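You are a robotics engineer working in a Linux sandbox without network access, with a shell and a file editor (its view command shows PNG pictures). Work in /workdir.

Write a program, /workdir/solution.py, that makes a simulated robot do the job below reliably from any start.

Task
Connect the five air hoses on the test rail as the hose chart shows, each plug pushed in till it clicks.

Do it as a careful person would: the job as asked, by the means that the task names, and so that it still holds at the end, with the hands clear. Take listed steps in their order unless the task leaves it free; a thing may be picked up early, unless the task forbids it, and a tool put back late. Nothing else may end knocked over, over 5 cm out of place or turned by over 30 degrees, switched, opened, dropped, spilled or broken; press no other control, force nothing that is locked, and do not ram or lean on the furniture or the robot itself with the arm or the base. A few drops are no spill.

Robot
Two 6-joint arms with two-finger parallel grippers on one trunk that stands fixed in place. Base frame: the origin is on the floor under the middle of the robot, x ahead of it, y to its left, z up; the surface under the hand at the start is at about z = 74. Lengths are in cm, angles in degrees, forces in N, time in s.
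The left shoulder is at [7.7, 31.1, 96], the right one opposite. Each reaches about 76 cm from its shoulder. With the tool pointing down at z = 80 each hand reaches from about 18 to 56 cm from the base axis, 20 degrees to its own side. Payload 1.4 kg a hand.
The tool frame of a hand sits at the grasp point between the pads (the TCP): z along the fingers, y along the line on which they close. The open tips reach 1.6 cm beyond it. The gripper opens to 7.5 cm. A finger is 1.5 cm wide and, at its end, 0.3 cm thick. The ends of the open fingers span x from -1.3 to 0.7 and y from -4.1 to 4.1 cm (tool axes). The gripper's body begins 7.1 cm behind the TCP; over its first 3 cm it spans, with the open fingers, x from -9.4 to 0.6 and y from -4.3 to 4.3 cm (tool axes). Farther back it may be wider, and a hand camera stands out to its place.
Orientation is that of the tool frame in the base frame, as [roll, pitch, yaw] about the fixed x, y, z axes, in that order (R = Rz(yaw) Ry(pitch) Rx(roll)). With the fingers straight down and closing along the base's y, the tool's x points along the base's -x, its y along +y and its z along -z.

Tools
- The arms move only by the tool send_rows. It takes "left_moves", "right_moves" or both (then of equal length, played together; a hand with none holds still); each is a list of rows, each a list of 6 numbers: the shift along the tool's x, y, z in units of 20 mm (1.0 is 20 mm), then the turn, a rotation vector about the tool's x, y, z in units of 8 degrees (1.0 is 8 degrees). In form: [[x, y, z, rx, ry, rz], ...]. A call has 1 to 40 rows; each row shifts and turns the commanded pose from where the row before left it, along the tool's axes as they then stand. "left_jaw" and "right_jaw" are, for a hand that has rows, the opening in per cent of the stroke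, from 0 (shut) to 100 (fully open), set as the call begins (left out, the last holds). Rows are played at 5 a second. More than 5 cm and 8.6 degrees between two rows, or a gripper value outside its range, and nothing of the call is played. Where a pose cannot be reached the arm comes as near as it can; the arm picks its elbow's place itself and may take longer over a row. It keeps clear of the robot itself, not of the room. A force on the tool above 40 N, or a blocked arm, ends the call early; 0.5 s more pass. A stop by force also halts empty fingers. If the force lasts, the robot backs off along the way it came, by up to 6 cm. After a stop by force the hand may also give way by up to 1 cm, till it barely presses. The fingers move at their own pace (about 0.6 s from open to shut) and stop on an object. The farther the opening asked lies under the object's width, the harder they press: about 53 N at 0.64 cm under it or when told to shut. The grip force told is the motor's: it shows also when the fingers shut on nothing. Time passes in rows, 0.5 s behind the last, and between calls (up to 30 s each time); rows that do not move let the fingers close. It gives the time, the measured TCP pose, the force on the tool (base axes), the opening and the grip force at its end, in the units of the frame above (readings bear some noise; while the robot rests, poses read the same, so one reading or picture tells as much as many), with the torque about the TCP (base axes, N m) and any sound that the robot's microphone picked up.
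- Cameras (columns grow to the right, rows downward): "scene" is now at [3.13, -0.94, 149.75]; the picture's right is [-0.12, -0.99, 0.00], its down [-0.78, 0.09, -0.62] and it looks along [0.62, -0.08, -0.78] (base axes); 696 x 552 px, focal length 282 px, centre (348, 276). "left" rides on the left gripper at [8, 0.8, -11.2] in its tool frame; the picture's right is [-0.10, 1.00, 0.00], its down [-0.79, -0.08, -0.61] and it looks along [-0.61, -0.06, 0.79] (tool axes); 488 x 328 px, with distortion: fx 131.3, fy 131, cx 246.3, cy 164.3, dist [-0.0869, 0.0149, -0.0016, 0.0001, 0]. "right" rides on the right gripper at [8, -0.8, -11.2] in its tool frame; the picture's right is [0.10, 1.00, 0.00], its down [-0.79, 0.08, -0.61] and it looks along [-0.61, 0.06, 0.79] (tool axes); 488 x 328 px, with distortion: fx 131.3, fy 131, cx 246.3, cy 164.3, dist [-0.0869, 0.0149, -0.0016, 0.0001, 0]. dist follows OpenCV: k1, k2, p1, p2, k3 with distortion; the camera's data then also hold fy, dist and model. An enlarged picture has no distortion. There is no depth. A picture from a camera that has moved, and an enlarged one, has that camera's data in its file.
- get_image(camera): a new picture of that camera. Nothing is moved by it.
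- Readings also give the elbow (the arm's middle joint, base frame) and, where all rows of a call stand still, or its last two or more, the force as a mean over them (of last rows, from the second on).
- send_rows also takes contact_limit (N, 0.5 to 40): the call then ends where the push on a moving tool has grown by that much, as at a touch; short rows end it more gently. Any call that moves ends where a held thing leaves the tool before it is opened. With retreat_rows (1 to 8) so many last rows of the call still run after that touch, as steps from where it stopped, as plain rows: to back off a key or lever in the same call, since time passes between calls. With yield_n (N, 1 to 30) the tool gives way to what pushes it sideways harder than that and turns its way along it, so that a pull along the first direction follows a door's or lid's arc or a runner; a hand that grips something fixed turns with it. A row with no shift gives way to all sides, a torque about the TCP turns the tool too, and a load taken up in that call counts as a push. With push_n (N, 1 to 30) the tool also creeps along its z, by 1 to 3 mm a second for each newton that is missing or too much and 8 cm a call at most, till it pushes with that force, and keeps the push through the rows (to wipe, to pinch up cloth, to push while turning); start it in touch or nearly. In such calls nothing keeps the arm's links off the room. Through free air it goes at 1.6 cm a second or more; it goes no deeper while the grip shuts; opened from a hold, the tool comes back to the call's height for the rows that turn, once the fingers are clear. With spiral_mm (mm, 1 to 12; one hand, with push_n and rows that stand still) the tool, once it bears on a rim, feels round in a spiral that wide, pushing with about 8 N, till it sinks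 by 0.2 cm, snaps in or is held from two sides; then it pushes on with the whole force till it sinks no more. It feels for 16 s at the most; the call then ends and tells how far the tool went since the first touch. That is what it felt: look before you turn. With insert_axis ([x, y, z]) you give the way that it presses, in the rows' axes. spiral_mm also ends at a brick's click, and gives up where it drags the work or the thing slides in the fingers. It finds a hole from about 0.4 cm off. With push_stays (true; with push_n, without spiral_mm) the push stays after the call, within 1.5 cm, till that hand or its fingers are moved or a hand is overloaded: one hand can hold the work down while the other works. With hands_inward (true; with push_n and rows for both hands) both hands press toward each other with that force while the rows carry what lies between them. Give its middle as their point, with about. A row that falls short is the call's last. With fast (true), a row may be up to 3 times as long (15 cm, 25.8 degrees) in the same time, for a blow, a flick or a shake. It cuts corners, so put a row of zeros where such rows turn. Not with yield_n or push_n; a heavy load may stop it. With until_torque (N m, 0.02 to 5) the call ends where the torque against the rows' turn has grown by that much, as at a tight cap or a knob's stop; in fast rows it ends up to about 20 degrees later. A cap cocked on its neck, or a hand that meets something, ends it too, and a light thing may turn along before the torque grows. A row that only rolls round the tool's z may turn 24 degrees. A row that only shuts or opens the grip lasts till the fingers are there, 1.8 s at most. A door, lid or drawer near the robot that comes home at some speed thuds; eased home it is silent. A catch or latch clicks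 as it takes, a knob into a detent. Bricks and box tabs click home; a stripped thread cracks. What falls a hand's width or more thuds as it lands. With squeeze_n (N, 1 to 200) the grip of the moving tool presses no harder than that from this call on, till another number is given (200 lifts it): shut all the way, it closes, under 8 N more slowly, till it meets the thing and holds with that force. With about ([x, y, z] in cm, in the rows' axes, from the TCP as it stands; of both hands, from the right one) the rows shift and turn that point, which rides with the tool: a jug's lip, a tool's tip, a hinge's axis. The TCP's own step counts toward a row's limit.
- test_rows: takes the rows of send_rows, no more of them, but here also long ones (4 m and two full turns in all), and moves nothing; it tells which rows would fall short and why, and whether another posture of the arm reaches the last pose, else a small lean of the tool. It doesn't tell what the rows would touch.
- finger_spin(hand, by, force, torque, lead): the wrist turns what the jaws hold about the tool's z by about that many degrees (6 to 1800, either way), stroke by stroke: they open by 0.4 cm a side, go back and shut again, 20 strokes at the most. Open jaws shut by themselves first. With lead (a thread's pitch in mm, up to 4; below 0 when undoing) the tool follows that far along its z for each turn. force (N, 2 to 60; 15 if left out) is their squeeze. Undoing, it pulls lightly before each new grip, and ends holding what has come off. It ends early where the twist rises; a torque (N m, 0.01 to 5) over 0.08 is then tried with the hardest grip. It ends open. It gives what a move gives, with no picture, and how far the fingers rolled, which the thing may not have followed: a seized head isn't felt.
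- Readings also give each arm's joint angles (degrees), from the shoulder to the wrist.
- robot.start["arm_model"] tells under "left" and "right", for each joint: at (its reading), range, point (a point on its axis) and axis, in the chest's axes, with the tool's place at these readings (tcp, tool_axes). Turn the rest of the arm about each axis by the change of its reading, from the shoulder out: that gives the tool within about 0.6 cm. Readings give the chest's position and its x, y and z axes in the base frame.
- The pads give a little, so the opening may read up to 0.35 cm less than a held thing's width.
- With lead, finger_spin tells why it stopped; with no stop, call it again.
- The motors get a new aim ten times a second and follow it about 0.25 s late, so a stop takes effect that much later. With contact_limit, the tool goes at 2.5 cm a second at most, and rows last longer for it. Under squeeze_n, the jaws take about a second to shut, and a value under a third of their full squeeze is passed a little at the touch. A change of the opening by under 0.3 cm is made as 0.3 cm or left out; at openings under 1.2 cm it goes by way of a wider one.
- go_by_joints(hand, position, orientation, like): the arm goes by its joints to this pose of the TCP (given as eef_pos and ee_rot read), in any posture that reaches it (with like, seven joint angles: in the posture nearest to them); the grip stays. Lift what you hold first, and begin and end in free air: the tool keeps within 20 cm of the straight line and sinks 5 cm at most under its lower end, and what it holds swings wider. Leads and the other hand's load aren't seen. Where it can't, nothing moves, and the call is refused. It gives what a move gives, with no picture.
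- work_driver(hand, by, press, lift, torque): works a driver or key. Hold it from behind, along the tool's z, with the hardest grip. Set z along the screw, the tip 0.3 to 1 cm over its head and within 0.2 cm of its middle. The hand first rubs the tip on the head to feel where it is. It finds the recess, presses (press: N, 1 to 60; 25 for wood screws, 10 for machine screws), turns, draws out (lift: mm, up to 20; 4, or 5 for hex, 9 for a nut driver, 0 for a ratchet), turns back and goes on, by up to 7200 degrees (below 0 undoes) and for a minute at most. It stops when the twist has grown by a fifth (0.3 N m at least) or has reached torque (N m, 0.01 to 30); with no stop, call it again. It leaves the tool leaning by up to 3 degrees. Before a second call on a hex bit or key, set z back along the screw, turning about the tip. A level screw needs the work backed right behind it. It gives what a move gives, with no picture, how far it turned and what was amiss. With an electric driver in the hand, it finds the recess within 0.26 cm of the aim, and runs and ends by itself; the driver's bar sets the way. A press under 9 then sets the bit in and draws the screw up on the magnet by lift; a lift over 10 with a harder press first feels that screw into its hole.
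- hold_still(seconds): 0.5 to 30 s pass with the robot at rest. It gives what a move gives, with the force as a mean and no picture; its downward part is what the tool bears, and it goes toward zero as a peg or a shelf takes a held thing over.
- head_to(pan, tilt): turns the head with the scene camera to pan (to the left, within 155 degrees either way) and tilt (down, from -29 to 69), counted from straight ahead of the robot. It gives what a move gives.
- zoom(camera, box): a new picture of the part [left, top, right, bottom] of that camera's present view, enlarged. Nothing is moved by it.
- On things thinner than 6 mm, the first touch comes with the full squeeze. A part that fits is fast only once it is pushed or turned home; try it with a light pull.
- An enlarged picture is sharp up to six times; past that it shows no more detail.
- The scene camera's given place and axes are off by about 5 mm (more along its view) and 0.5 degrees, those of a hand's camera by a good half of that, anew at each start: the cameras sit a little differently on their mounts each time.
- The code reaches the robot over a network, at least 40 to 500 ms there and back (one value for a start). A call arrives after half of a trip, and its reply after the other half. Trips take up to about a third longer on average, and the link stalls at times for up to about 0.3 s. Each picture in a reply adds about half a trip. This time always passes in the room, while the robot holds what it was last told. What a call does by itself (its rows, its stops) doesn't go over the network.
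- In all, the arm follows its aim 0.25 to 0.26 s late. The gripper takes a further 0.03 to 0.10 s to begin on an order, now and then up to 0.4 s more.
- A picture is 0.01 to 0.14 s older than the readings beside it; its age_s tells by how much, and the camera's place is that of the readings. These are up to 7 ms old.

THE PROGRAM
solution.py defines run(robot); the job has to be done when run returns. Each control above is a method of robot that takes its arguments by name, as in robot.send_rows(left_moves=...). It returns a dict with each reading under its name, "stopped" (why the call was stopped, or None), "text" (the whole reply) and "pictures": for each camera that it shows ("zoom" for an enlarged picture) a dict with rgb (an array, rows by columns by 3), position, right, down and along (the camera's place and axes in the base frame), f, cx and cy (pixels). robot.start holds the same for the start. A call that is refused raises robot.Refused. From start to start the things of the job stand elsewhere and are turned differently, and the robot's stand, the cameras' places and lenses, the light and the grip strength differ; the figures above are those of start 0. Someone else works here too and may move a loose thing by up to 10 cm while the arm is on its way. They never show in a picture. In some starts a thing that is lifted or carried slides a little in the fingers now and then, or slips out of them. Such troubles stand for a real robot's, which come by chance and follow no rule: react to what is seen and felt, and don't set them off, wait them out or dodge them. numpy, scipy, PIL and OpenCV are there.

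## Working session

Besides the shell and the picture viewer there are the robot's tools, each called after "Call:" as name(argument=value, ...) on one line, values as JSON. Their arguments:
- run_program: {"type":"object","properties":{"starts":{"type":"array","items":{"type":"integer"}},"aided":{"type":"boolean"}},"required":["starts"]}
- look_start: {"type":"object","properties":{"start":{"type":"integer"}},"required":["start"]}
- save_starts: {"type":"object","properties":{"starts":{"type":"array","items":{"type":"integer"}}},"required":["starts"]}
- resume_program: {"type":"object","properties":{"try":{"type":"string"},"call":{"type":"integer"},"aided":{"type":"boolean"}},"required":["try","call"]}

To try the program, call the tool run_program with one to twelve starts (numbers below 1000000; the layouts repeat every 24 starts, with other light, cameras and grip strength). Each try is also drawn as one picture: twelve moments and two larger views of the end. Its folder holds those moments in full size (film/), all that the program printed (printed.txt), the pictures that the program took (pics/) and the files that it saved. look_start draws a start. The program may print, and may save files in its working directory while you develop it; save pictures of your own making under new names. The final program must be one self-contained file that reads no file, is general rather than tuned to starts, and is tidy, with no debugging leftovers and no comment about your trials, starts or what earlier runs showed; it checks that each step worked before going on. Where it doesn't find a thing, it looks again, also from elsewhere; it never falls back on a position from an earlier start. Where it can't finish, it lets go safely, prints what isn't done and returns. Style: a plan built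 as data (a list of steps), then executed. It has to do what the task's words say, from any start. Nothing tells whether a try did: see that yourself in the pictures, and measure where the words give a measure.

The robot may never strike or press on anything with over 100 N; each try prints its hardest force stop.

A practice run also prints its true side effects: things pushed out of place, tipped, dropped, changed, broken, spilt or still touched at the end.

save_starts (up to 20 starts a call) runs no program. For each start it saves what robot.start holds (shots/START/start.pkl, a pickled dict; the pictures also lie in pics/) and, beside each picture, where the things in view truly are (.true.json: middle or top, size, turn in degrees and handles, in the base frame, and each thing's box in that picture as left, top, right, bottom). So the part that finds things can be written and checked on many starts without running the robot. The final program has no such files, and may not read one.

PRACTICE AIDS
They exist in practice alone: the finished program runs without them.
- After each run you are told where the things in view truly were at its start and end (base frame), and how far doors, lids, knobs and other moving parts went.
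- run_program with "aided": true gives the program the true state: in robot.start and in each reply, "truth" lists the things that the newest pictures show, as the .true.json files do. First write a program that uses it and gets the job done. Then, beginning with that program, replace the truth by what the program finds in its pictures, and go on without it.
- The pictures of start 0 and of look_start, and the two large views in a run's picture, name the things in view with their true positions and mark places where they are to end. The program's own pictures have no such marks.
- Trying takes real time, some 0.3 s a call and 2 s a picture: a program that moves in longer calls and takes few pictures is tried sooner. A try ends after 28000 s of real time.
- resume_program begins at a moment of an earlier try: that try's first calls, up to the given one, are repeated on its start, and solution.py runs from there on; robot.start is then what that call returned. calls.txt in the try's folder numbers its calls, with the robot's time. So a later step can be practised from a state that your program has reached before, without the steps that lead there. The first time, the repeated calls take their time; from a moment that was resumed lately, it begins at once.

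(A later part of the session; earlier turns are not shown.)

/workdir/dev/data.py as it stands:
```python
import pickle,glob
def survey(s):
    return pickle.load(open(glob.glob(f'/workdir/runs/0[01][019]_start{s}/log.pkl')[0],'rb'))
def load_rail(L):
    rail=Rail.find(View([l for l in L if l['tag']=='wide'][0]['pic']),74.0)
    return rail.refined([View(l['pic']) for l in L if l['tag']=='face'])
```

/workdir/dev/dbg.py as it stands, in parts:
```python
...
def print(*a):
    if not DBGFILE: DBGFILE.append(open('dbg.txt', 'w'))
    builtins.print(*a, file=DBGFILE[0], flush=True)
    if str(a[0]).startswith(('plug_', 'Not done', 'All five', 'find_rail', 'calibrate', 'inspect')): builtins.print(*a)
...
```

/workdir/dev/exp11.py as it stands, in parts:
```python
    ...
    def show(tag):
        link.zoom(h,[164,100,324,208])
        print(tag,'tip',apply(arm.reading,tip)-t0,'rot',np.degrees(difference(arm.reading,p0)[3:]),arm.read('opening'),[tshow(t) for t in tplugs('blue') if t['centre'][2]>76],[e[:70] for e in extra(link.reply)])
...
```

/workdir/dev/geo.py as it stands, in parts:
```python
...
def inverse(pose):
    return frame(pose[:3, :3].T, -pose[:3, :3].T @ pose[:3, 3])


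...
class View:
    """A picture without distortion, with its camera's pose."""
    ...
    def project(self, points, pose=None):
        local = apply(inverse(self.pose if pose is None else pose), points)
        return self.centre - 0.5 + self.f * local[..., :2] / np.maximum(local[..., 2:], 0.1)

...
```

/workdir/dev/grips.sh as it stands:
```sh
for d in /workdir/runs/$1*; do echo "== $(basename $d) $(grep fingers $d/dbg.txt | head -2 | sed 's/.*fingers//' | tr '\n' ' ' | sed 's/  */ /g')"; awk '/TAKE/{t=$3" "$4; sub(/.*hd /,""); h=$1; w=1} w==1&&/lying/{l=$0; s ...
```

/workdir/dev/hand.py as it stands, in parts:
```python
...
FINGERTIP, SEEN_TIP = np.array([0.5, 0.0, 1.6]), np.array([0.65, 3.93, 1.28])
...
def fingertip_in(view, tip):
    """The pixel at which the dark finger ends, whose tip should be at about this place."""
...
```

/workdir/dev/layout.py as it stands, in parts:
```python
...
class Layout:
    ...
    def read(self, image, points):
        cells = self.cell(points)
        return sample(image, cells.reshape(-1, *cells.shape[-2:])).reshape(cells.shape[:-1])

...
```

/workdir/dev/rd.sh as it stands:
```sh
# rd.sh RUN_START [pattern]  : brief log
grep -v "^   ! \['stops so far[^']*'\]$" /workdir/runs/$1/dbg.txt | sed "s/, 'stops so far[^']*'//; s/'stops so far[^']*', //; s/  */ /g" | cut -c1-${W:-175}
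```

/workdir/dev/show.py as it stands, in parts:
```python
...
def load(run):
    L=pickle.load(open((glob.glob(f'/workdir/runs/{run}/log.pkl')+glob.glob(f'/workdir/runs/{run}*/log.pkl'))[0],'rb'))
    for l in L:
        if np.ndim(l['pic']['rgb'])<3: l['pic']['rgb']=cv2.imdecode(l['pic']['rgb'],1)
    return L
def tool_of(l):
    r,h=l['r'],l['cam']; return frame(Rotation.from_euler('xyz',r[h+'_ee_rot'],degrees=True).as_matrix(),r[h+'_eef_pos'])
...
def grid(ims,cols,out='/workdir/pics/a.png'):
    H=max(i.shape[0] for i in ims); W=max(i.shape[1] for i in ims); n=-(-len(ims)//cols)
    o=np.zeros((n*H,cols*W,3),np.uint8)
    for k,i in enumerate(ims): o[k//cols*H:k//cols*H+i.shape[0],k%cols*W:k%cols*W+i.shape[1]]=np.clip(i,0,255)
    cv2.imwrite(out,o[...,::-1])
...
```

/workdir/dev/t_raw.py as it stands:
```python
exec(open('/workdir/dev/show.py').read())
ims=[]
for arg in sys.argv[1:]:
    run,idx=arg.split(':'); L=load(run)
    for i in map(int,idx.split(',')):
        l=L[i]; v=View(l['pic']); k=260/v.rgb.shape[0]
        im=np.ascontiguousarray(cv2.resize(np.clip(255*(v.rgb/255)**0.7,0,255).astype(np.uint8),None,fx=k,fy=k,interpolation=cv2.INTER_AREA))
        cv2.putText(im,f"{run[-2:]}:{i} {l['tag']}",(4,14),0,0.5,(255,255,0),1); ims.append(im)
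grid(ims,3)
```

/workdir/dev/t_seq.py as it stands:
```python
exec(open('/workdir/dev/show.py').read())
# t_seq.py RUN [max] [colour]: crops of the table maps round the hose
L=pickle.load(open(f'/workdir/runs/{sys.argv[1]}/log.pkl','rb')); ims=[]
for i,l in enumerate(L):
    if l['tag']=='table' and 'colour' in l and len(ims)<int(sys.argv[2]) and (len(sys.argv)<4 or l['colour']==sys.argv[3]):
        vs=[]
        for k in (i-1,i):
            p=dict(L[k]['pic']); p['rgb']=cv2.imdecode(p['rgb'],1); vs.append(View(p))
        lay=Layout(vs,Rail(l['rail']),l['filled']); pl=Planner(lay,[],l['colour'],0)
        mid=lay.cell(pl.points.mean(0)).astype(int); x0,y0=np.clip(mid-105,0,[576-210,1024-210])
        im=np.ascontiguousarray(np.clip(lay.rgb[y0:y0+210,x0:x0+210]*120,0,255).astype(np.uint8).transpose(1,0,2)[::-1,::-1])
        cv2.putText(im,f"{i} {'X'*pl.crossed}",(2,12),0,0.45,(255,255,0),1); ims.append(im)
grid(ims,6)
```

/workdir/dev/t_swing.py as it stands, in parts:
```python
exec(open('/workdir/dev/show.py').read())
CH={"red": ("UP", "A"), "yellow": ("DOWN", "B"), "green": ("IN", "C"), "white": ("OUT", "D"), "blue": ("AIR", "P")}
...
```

```bash
cd /workdir; W=165 bash dev/rd.sh 051_start110 | grep -E "FOUND white|TRANSFER|SPREAD|plug_" | head -26; python3 dev/t_seq.py 051_start110 18 white; echo; W=175 bash dev/rd.sh 051_start68 | grep -B4 -A1 "passed its limit" | cut -c1-170 | head -30
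```

```text
c89 [33] FOUND white [] 20 spots t=150
c89 TRANSFER right hose at [ 64.6 -42.2 75.8] hd 3 tilt 40 open 3.6 cost 2.0 -> at [37. -9. 75.8] hd 3 tilt 40 open 3.6 cost 1.5 trail [ 3.06 15.67] | ['[58.4, -30.9
c106 [36] FOUND white ['[40.05 5.91 75.1 ] 112 90 s-1 TANGLED', '[44.85 3.6 75.1 ] 45 90 s1 TANGLED'] 20 spots CROSSED t=192
SPREAD right hose at [40.2 -4.5 75.9] hd 76 tilt 30 open 0.0 cost 0.4
c120 [39] FOUND white ['[42.73 3.98 75.1 ] 45 90 s1 TANGLED', '[39.86 4.42 75.1 ] 128 90 s-1 TANGLED'] 20 spots CROSSED t=218
c120 TRANSFER left plug at [39.8 4.1 75.8] hd -30 tilt 40 open 4.8 cost 10.1 -> at [53.5 48. 75.8] hd -18 tilt 40 open 4.8 cost 1.6 trail [-6.05 -0.86] | ['[42.5, 3.
c137 [42] FOUND white ['[51.82 45.61 75.1 ] 120 90 s1 TANGLED', '[52.71 48.45 75.1 ] 158 90 s-1 free'] 19 spots t=256
c137 TRANSFER left plug at [52.9 48.1 75.8] hd -0 tilt 40 open 4.8 cost 0.9 -> at [43. 3. 75.8] hd -84 tilt 40 open 4.8 cost 1.7 trail [-4.81 -3.77] | ['[51.3, 46.9,
c154 [45] FOUND white ['[42.01 5.47 75.1 ] 98 90 s-1 TANGLED', '[39.55 5.36 75.1 ] 60 90 s1 TANGLED'] 19 spots t=295
c154 TRANSFER right hose at [38. -7.7 75.8] hd 14 tilt 40 open 3.6 cost 2.3 -> at [ 32.5 -43.5 75.8] hd -94 tilt 40 open 3.6 cost 1.3 trail [ 3.69 17.62] | ['[39.1, 
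plug_first white OUT D: the plug does not come to lie within reach
c174 [48] FOUND white ['[ 40.09 -50.95 75.1 ] -75 90 s1 TANGLED', '[ 44.23 -48.5 75.1 ] 0 90 s-1 TANGLED'] 18 spots CROSSED t=342
c174 TRANSFER right plug at [ 43. -48.5 75.9] hd 0 tilt 30 open 4.0 cost 0.8 -> at [ 43. -48. 75.9] hd -12 tilt 30 open 4.0 cost 0.4 trail [3. 5.32] | ['[39.9, -52.3
c191 [51] FOUND white ['[ 43.97 -46.74 75.1 ] -8 90 s-1 TANGLED', '[ 44.23 -44.35 75.1 ] -45 90 s1 TANGLED'] 20 spots t=373
c191 TRANSFER right hose at [ 32.3 -40.9 75.9] hd -87 tilt 15 open 3.6 cost 2.3 -> at [ 32.5 -45. 75.9] hd -87 tilt 15 open 3.6 cost 1.3 trail [16.35 -6.71] | ['[43.
c209 [54] FOUND white ['[ 40.72 -51.45 75.1 ] -75 90 s1 TANGLED', '[ 43.73 -50.75 75.1 ] 0 90 s-1 TANGLED'] 17 spots CROSSED t=412
SPREAD right hose at [ 36.6 -46.7 75.9] hd -45 tilt 15 open 0.0 cost 0.1
c222 [57] FOUND white ['[ 42.84 -52.36 75.1 ] -8 90 s-1 TANGLED', '[ 39.09 -51.2 75.1 ] -75 90 s1 TANGLED'] 17 spots CROSSED t=432
c222 TRANSFER right plug at [ 38.7 -49.8 75.8] hd -75 tilt 40 open 4.0 cost 0.9 -> at [ 55. -48. 75.8] hd -3 tilt 40 open 4.0 cost 1.2 trail [-4.36 -4.27] | ['[38.9,
c239 [60] FOUND white ['[ 58.36 -45.41 75.1 ] 82 90 s-1 TANGLED', '[ 58.09 -47.89 75.1 ] 7 90 s1 TANGLED'] 19 spots CROSSED t=468
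c239 TRANSFER right plug at [ 57.9 -46.8 75.8] hd 60 tilt 40 open 4.8 cost 2.8 -> at [ 43. -48. 75.8] hd -12 tilt 40 open 4.8 cost 1.0 trail [-4.88 3.67] | ['[57.9, 
plug_first white OUT D: the plug does not come to lie within reach
c258 [63] FOUND white ['[ 43.6 -46.5 75.1] 0 90 s-1 free', '[ 43.3 -43.39 75.1 ] -38 90 s1 TANGLED'] 20 spots t=507
c258 TRANSFER right hose at [ 31.6 -38.9 75.9] hd 60 tilt 15 open 3.6 cost 2.6 -> at [ 34. -39. 75.9] hd 36 tilt 15 open 3.6 cost 1.4 trail [16.16 -7.93] | ['[43.0, 
c276 [66] FOUND white ['[ 42.79 -49.45 75.1 ] -22 90 s-1 free', '[ 44.89 -43.67 75.1 ] -53 90 s1 free'] 20 spots t=545
c308 [77] FOUND white ['[44.32 -8.28 75.1 ] 15 90 s1 free'] 22 spots t=611

 c349 tip [-0. -0.38 -0.02] hd -0.3 p -0.1 | [47.3, 2.9, 78.5] 0 90
 ! ['heard: snap']
c357 [126] FOUND yellow ['[51.62 31.4 74.03] -90 90 s-1 free', '[59. 32.02 74.03] -90 90 s1 free'] 21 spots t=765
c357 TAKE yellow left plug at [59. 33.7 74.8] hd -90 tilt 40 open 3.6 cost 4.0 | ['[58.6, 31.4, 74.8] -87 90', '[51.2, 31.0, 74.8] -87 90']
 ! ['stopped in row 3 (left hand): the force on the tool passed its limit at 40 N (the readings are from after the stop); the commanded pose is now the measured one']
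plug_first yellow DOWN B: the left arm stopped: stopped in row 3 (left hand): the force on the tool passed its limit at 40 N (the readings are from after the stop); the c
 ! ['stopped in row 3 (left hand): the force on the tool passed its limit at 40 N (the readings are from after the stop); the commanded pose is now the measured one']
c366 [128] FOUND yellow ['[59. 32.02 74.03] -90 90 s1 free', '[51.62 31.4 74.03] -90 90 s-1 free'] 20 spots t=786
c366 TAKE yellow left plug at [59. 33.7 74.8] hd -90 tilt 40 open 3.6 cost 4.0 | ['[58.6, 31.4, 74.8] -87 90', '[51.2, 31.0, 74.8] -86 90']
 [129] lying yellow q0.84 d[-0.58 2.08 1.4 ] [61.12 32.61 75.45] -87 91 | [58.6, 31.4, 74.8] -87 90
 ! ['stopped in row 3 (left hand): the force on the tool passed its limit at 40 N (the readings are from after the stop); the commanded pose is now the measured one']
plug_first yellow DOWN B: the left arm stopped: stopped in row 3 (left hand): the force on the tool passed its limit at 40 N (the readings are from after the stop); the c
c377 [131] FOUND yellow ['[59. 31.77 74.03] -90 90 s1 free', '[51.62 31.4 74.03] -90 90 s-1 free'] 20 spots t=808
```

View /workdir/pics/a.png

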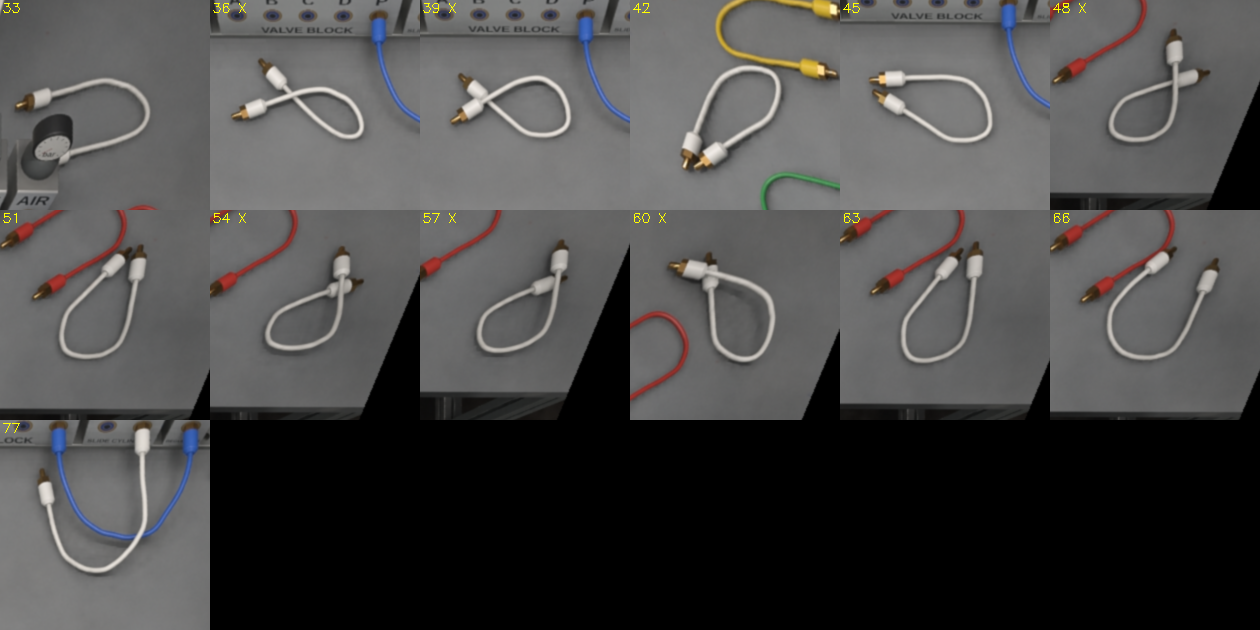

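```bash
cd /workdir; W=150 bash dev/rd.sh 051_start38 | head -92 | grep -E "fingers|TAKE|tip \[.* -0\.[3-9]| -1\.|!|held" | grep -v lying | cut -c1-135 | head -50; cat dev/t_ins.py; cd dev; python3 t_raw.py 051_start38:97,101,103,105,107,108,87,88,89
```

```text
 [4] fingers left True [ 1.14 -0.37 -1. ]
 [5] rail True [-1.04 0.96 0.85] [-2.64 -1.58 5.15]
 [6] fingers right True [-0.12 0.04 0.05]
 [7] rail True [ 0.48 0.4 -0.42] [-0.04 1.7 -1.01]
c25 TAKE blue right plug at [ 40.6 -14.6 75.6] hd -8 tilt 40 open 3.6 cost 0.4 | ['[43.0, -8.3, 74.8] -9 90', '[41.8, -15.8, 74.8] -9 9
 [12] held q0.78 sc0.51 r27/27 d[-0.07 0.04 -0.05] s0.83 a0.83 t41 [ 41.13 -15.18 78.61] -9 89 | [41.0, -16.3, 78.6] -9 89
 [13] held q0.88 sc0.51 r30/30 d[ 0.08 -0.04 0.01] s0.75 a0.83 t40 [ 45.26 -25.46 79.96] -1 89 | [44.9, -26.1, 80.0] -1 89
 c42 tip [-0.18 1.94 1.44] hd -0.8 p -0.8 | [44.9, -26.1, 80.0] -1 89
 c45 tip [0.17 0.58 0.06] hd -0.9 p -0.4 | [46.3, -26.5, 78.6] 0 90
 ! ['heard: snap']
c60 TAKE blue right plug at [ 41.7 -14.1 75.6] hd 38 tilt 40 open 3.6 cost 0.2 | ['[42.7, -14.1, 74.8] 37 90', '[48.1, -26.3, 78.5] 0 9
 closed 1.46 miss [-0.09 -0.01 -0.1 ] [-1.8, -1.5, 5.1]
 [25] held q0.88 sc0.49 r6/6 d[-0.01 0.02 -0.11] s0.67 a0.91 t40 [ 41.98 -13.14 78.64] 38 89 | [41.7, -14.2, 78.6] 38 88
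 [26] held q0.81 sc0.58 r6/6 d[-0. 0.05 0.01] s0.67 a0.89 t40 [45.12 -9.72 79.89] 0 89 | [44.9, -11.0, 79.9] 0 89
 c75 tip [0.49 1.97 1.33] hd -0.2 p -0.8 | [44.9, -11.0, 79.9] 0 89
 c82 tip [-0.03 -0.36 0. ] hd -0.2 p -0.5 | [47.3, -10.5, 78.5] 0 89
 ! ['heard: snap']
c124 TAKE white right plug at [ 37.3 -45.3 75.6] hd -67 tilt 40 open 3.6 cost 0.7 | ['[47.2, -40.7, 74.9] -52 83', '[37.4, -47.6, 74.8]
 [42] held q0.73 sc0.45 r27/27 d[-0.03 -0.01 -0.02] s0.55 a0.70 t41 [ 37.14 -46.61 78.77] -67 89 | [36.6, -47.5, 78.8] -68 88
 [43] held q0.74 sc0.23 r27/27 d[ 0.09 -0.02 -0.01] s0.46 a0.71 t41 [ 45.48 -19.71 80.01] 0 89 | [45.1, -20.4, 80.1] 0 89
 c141 tip [-0.09 1.76 1.6 ] hd 0.2 p -0.6 | [45.1, -20.4, 80.1] 0 89
 c148 tip [-0.03 -0.24 0.02] hd 0.0 p -0.3 | [47.2, -20.5, 78.5] 0 90
 ! ['heard: snap']
c156 TAKE white right plug at [41.4 -8.3 75.6] hd 30 tilt 40 open 3.6 cost 0.1 | ['[42.6, -8.2, 74.8] 30 89', '[48.1, -20.5, 78.5] 0 90
 [53] held q0.83 sc0.24 r9/9 d[-0. -0.04 -0.14] s0.60 a1.17 t42 [42.28 -5. 78.38] 29 87 | [42.1, -6.0, 78.2] 30 86
 [54] held q0.80 sc0.25 r9/9 d[-0.02 0.1 -0. ] s0.62 a1.20 t42 [45.44 -5.6 79.95] 1 90 | [45.3, -6.7, 79.9] 1 89
 c176 tip [0.23 0.77 0.04] hd -1.0 p -0.7 | [46.2, -6.5, 78.6] 0 89
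 [58] held q0.78 sc0.39 r9/6 d[-0.02 0.05 0.01] s0.63 a1.19 t42 [46.55 -5.32 78.51] 1 90 | [46.4, -6.3, 78.5] 1 89
 c183 tip [-0.02 -0.58 0.05] hd -0.4 p -0.0 | [47.5, -6.3, 78.5] 0 89
 ! ['heard: snap']
c214 TAKE green right plug at [43.7 7. 75.6] hd 68 tilt 40 open 3.6 cost 0.5 | ['[32.2, 9.5, 74.8] 97 90', '[44.0, 7.9, 74.8] 74 90']
 [69] held q0.85 sc0.68 r33/33 d[-0.05 -0.08 -0.05] s0.96 a1.01 t40 [44.1 8.02 77.88] 75 89 | [43.6, 7.2, 77.9] 75 89
 [70] held q0.82 sc0.51 r36/36 d[-0.08 0.05 0.05] s1.03 a0.97 t40 [ 45.73 -15.24 80.33] -0 90 | [45.3, -16.0, 80.4] 0 90
 c231 tip [-0.27 1.55 1.88] hd -0.3 p -0.3 | [45.3, -16.0, 80.4] 0 90
 c237 tip [0.04 0.79 0.01] hd 0.1 p -0.4 | [46.1, -16.4, 78.5] 0 90
 c241 tip [-0.01 -0.44 0.01] hd -0.2 p 0.1 | [47.3, -16.3, 78.5] 0 90
 ! ['heard: snap']
c249 TAKE green right plug at [40.4 -3.2 75.6] hd 45 tilt 40 open 3.6 cost 0.0 | ['[41.3, -3.0, 74.8] 46 89', '[48.1, -16.3, 78.5] 0 90
 [82] held q0.86 sc0.46 r9/9 d[ 0. -0.02 0.03] s0.69 a0.95 t40 [40.95 -0.77 78.22] 46 89 | [40.7, -1.7, 78.1] 46 88
 [83] held q0.81 sc0.55 r9/6 d[-0.11 0.11 0.01] s0.79 a0.92 t40 [45.22 -1.68 79.55] 1 89 | [45.0, -2.8, 79.5] 1 89
 c266 tip [0.57 1.86 0.97] hd 1.1 p -1.0 | [45.0, -2.8, 79.5] 1 89
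 c269 tip [0.03 0.69 0.06] hd -0.5 p -0.4 | [46.2, -2.1, 78.6] 0 89
 c273 tip [-0.02 -0.35 -0. ] hd 0.1 p 0.0 | [47.3, -2.1, 78.5] 0 90
 ! ['heard: snap']
c298 [93] FOUND red ['[30.75 -1.1 74.86] -90 90 s-1 free', '[41.72 1.18 74.86] -75 90 s1 free'] 21 spots t=618
import re,sys,glob
for f in sorted(sum([glob.glob(f'/workdir/runs/{a}*/printed.txt') for a in sys.argv[1:]],[])):
    cur=None; print(f.split('/')[-2])
    def flush():
        if cur and cur['tips']: print('  ',cur['what'],cur['s'][:2],'y',cur['y'],' '.join(cur['tips'][:14]))
    for l in open(f):
        if 'TAKE' in l: flush(); cur=dict(what=' '.join(l.split()[2:4]),s=[],tips=[],y='')
        m=re.search(r' s(-?[\d.]+) a(-?[\d.]+) t(\d+)',l)
        if m and cur: cur['s'].append('/'.join(m.groups()))
        m=re.search(r' tip \[(.*?)\]',l)
        if m and cur:
            cur['tips'].append(m.group(1).split()[1]); k=re.search(r'\| \[[\d.]+, (-?[\d.]+)',l); cur['y']=k.group(1) if k else ''
        if 'snap' in l and cur: cur['tips'].append('SNAP')
    flush()
```

View /workdir/pics/a.png

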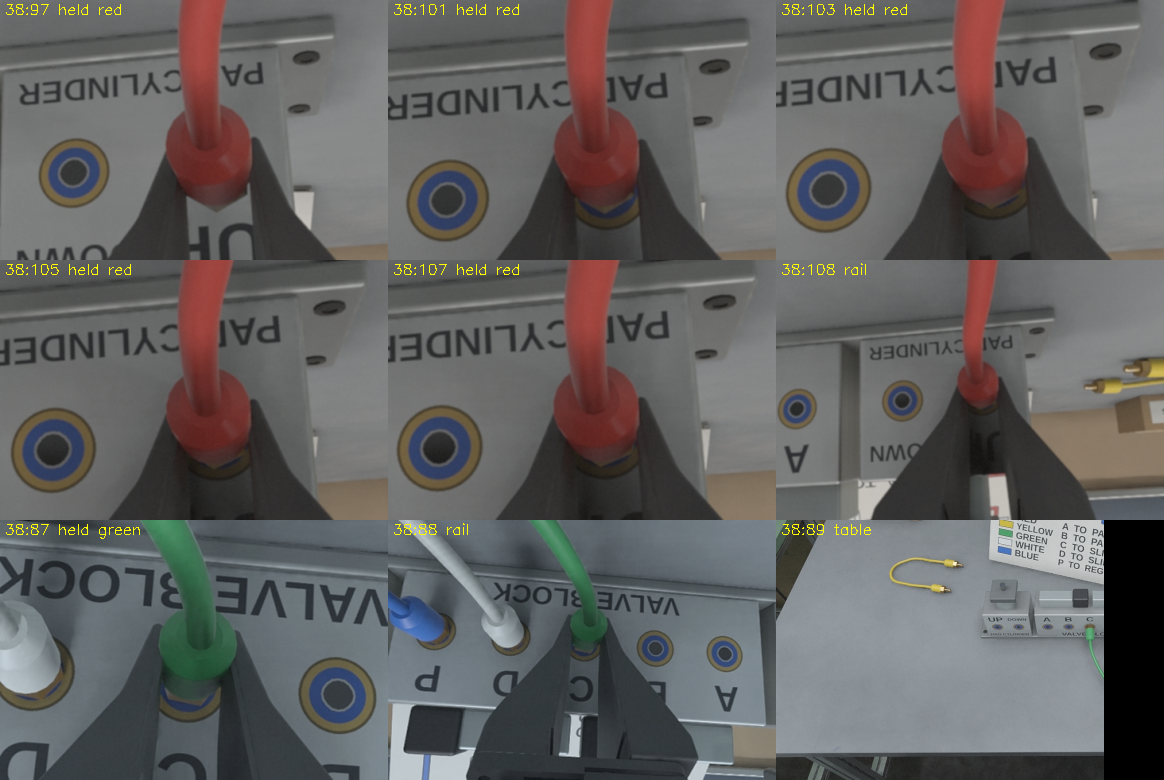

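```bash
cd /workdir; cat dev/t_fing.py; grep -h "fingers" runs/0[345]*/dbg.txt | grep -E "True|False" | sed 's/.*fingers //; s/\[//; s/\]//' | awk '{printf "%s%s(%.1f,%.1f,%.1f) ", substr($1,1,1), ($2=="True"?"":"!"), $3,$4,$5} END {print ""}'; cat > dev/t_fing2.py <<'E'
exec(open('/workdir/dev/show.py').read())
ims=[]
for arg in sys.argv[1:]:
    run,idx=arg.split(':'); L=pickle.load(open(f'/workdir/runs/{run}/log.pkl','rb'))
    for i in map(int,idx.split(',')):
        l=L[i]; p=dict(l['pic']); p['rgb']=cv2.imdecode(p['rgb'],1); v=View(p); v.pose=inverse(tool_of(l))@v.pose
        tips=SEEN_TIP*[[1,1,1],[1,-1,1]]; im=np.clip(255*(v.rgb/255)**0.7,0,255).astype(np.uint8).copy()
        for t in tips:
            cv2.circle(im,tuple(np.round(v.project(t)).astype(int)),2,(0,255,0),-1); cv2.circle(im,tuple(np.round(fingertip_in(v,t)).astype(int)),2,(255,0,255),-1)
        cv2.putText(im,f"{arg} {l['r'][l['cam']+'_opening']}",(4,14),0,0.5,(255,255,0),1); ims.append(im)
grid(ims,2)
E
python3 dev/t_fing2.py 051_start38:4,6 051_start14:4,6
```

```text
exec(open('show.py').read())
R=[]
for s in range(24):
    st=pickle.load(open(f'/workdir/shots/{s}/start.pkl','rb'))
    for h in fake_hands(s):
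        p=dict(st['pictures'][h.name]); K=np.array([[p['f'],0,p['cx']-.5],[0,p['fy'],p['cy']-.5],[0,0,1]]); k=3.5
        K2=np.array([[p['f']*k,0,243.5],[0,p['f']*k,163.5-50],[0,0,1]])
        m=cv2.initUndistortRectifyMap(K,np.array(p['dist']),None,K2,(488,328),cv2.CV_32FC1)
        p.update(rgb=cv2.remap(p['rgb'],*m,cv2.INTER_CUBIC),f=p['f']*k,cx=244,cy=164-50)
        h.link.zoom=lambda *a,p=p:View(p)
        ok=h.see_fingers(); R.append(np.r_[h.camera.pose[:3,:3].T@h.mount_shift,ok,h.side]); print(s,h.name[0],ok,R[-1][:3],end=' | ' if h.side>0 else '\n')
R=np.array(R); R=R[R[:,3]>0]
for sd in (1,-1): print(R[R[:,4]==sd].mean(0),R[R[:,4]==sd].std(0))
h=fake_hands(0)[0]; print(np.degrees(h.limits), h.pivots)
l(0.1,0.1,0.1) r!(0.0,0.0,0.0) r!(0.0,0.0,0.0) r(0.4,-0.3,0.1) l(0.2,0.1,0.1) r(-0.1,0.0,-0.2) l(-0.4,-0.1,-0.1) r(0.0,-0.6,0.2) l(-0.4,0.1,-0.2) r(-0.1,0.0,-0.4) l(0.1,-0.0,0.2) r(-0.6,0.4,-0.0) l(0.2,0.3,0.2) r(0.5,-0.0,0.3) l(0.4,-0.1,-0.2) r(-0.1,-0.1,0.0) l(-0.3,0.1,0.2) r(0.0,-0.0,0.4) l(-0.1,-0.2,0.0) r(0.1,-0.1,0.1) l(-0.1,-0.1,-0.0) r(-0.2,0.2,0.0) l(-0.6,0.1,0.4) r(-0.5,0.2,-0.0) l(0.2,0.1,0.2) r(0.5,-0.1,-0.0) l(-0.0,0.1,0.3) r(0.2,0.3,-0.2) l(0.2,-0.1,0.0) r(-0.5,-0.0,0.1) l(0.5,-0.0,-0.2) r(-0.0,-0.1,-0.1) l(0.0,0.1,0.1) r(0.0,0.1,0.1) l(0.5,-0.1,0.2) r(0.1,0.2,-0.2) l(0.7,0.1,-0.4) r!(0.0,0.0,0.0) r!(0.0,0.0,0.0) r(-0.5,-0.1,0.1) l(0.1,-0.1,-0.1) r(0.1,0.1,-0.0) l(0.4,-0.2,-0.3) r(0.4,-0.1,0.0) l(-0.1,-0.1,-0.0) r!(0.0,0.0,0.0) r(0.0,0.3,0.1) l(-0.2,-0.1,0.1) r(-0.3,0.2,0.1) l(-0.0,0.2,0.2) r(-0.3,-0.1,0.2) l(0.2,0.1,-0.2) r(0.2,0.0,-0.1) l(-0.3,-0.1,0.1) r(-0.3,0.2,0.1) l(0.5,-0.1,0.2) r(0.0,0.2,-0.1) l(-0.1,-0.2,-0.0) r(0.1,-0.1,0.1) l(0.5,-0.1,0.2) r(0.1,0.2,-0.2) l(-0.2,-0.1,0.1) r(-0.3,0.2,0.1) l(-0.7,0.1,-0.0) r(-0.0,0.1,0.1) l(-0.7,0.1,-0.0) r(-0.0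,0.1,0.1) l(-0.4,0.1,0.5) r(-0.1,0.1,0.5) l(0.7,-0.0,0.0) r!(0.0,0.0,0.0) r!(0.0,0.0,0.0) r(0.3,-0.3,-0.2) l(-0.4,0.1,0.2) r(0.2,-0.0,-0.1) l(-0.0,0.2,0.3) r(0.0,0.2,-0.3) l(0.3,0.5,0.1) r(0.1,-0.1,-0.2) l(0.2,0.2,-0.2) r(0.1,-0.3,0.3) l(0.0,-0.0,0.0) r(-0.2,0.2,0.2) l(-1.3,0.8,0.3) r!(0.0,0.0,0.0) r!(0.0,0.0,0.0) r(-0.2,-0.1,0.1) l(-0.2,0.1,0.1) r!(0.0,0.0,0.0) r(-0.1,0.1,0.2) l(-0.0,-0.1,0.1) r(-0.2,0.1,0.4) l(0.4,0.1,0.1) r(-0.2,-0.1,0.0) l(0.4,0.1,0.1) r(-0.2,-0.1,-0.0) l(0.4,0.1,0.1) r(-0.2,-0.1,0.0) l(0.4,0.1,0.1) r(-0.2,-0.1,0.0) l(-0.0,0.1,0.1) r(-0.5,-0.0,0.3) l(0.4,0.1,0.1) r(-0.2,-0.1,-0.0) l(-0.2,-0.1,0.2) r(0.1,-0.2,-0.0) l(-0.2,0.2,-0.1) r(0.1,-0.3,0.2) l(1.1,-0.4,-1.0) r(-0.1,0.0,0.1) l(0.5,-0.1,0.2) r(0.1,0.2,-0.2) l(-0.2,-0.1,0.1) r(-0.3,0.2,0.1) l(0.2,0.1,-0.2) r(0.2,0.0,-0.1) 
```

View /workdir/pics/a.png

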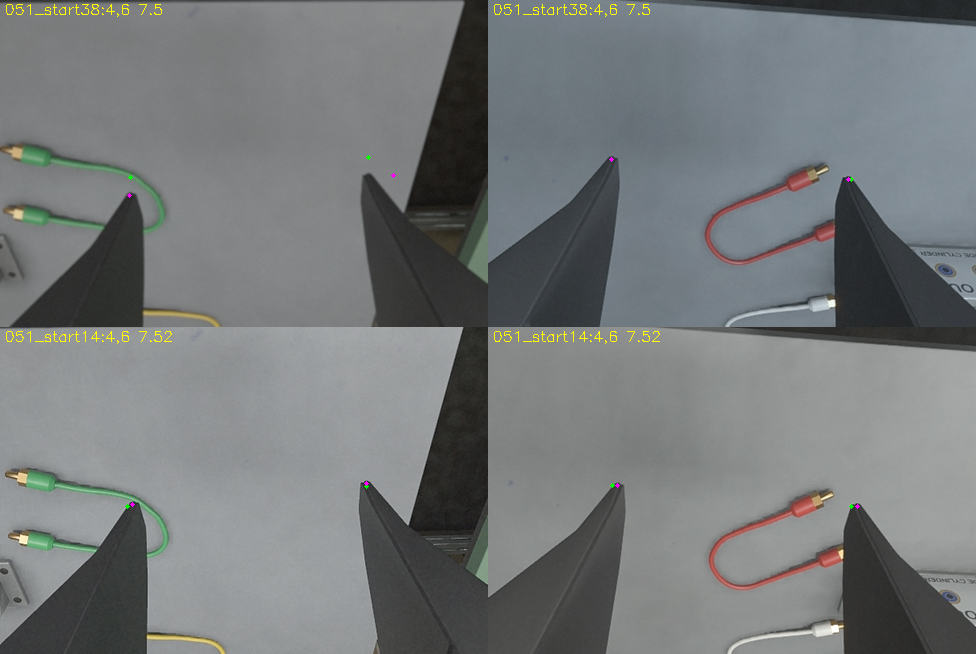

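```bash
cd /workdir; python3 - <<'E'
import glob,re
R=[]
for f in sorted(glob.glob('runs/0[345]*/dbg.txt')):
    if f.split('/')[1][:3]<'035' or 'start38' in f: continue
    L=open(f).read().split('\n')
    for i,l in enumerate(L):
        if ' TAKE ' in l or 'TRANSFER' in l:
            c=float(re.search(r'cost ([\d.]+)',l).group(1)); stop=0
            for m in L[i+1:]:
                if 'FOUND' in m: break
                stop+= ('passed its limit' in m or 'blocked' in m or 'out of reach' in m) and m.strip().startswith('!')
            if stop or (' TAKE ' in l and c>2.2): print(f.split('/')[1],stop,re.sub(' +',' ',l.split('|')[0])[:140])
E
```

```text
035_start48 1 c273 TAKE green left plug at [46.7 37.8 76.7] hd -15 tilt 40 open 3.6 cost 0.2 
035_start48 1 c345 TRANSFER left hose at [65. 40.7 76.6] hd -17 tilt 40 open 3.6 cost 2.1 -> at [35.5 39. 76.6] hd 67 tilt 40 open 3.6 cost 1.0 trail [ -0
035_start48 1 c364 TAKE yellow left plug at [48.4 38.7 76.7] hd -22 tilt 40 open 3.6 cost 0.3 
035_start48 2 c403 TAKE yellow left plug at [39.7 4.9 76.7] hd -30 tilt 40 open 3.6 cost 0.1 
035_start48 1 c431 TRANSFER left hose at [34.4 10.2 76.7] hd -51 tilt 30 open 3.6 cost 1.3 -> at [34.3 5.2 76.7] hd -51 tilt 30 open 3.6 cost 1.3 trail [1
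040_start68 0 c433 TAKE yellow left plug at [55.6 33.5 74.8] hd -83 tilt 40 open 3.6 cost 2.9 
041_start70 1 c36 TRANSFER left hose at [35.3 2.3 75. ] hd -46 tilt 40 open 4.2 cost 1.7 -> at [34.4 0.3 75. ] hd 3 tilt 40 open 4.2 cost 1.7 trail [13.41
042_start81 2 c93 TRANSFER right hose at [ 69.6 -45.3 75.5] hd -6 tilt 40 open 3.6 cost 2.5 -> at [ 35.5 -10.5 75.5] hd 6 tilt 40 open 3.6 cost 2.1 trail 
042_start94 1 c173 TRANSFER left hose at [ 38.3 -27.1 75.6] hd -57 tilt 44 open 3.6 cost 3.0 -> at [37. 36. 75.6] hd -57 tilt 44 open 3.6 cost 2.4 trail [
051_start68 2 c357 TAKE yellow left plug at [59. 33.7 74.8] hd -90 tilt 40 open 3.6 cost 4.0 
051_start68 1 c366 TAKE yellow left plug at [59. 33.7 74.8] hd -90 tilt 40 open 3.6 cost 4.0 
```

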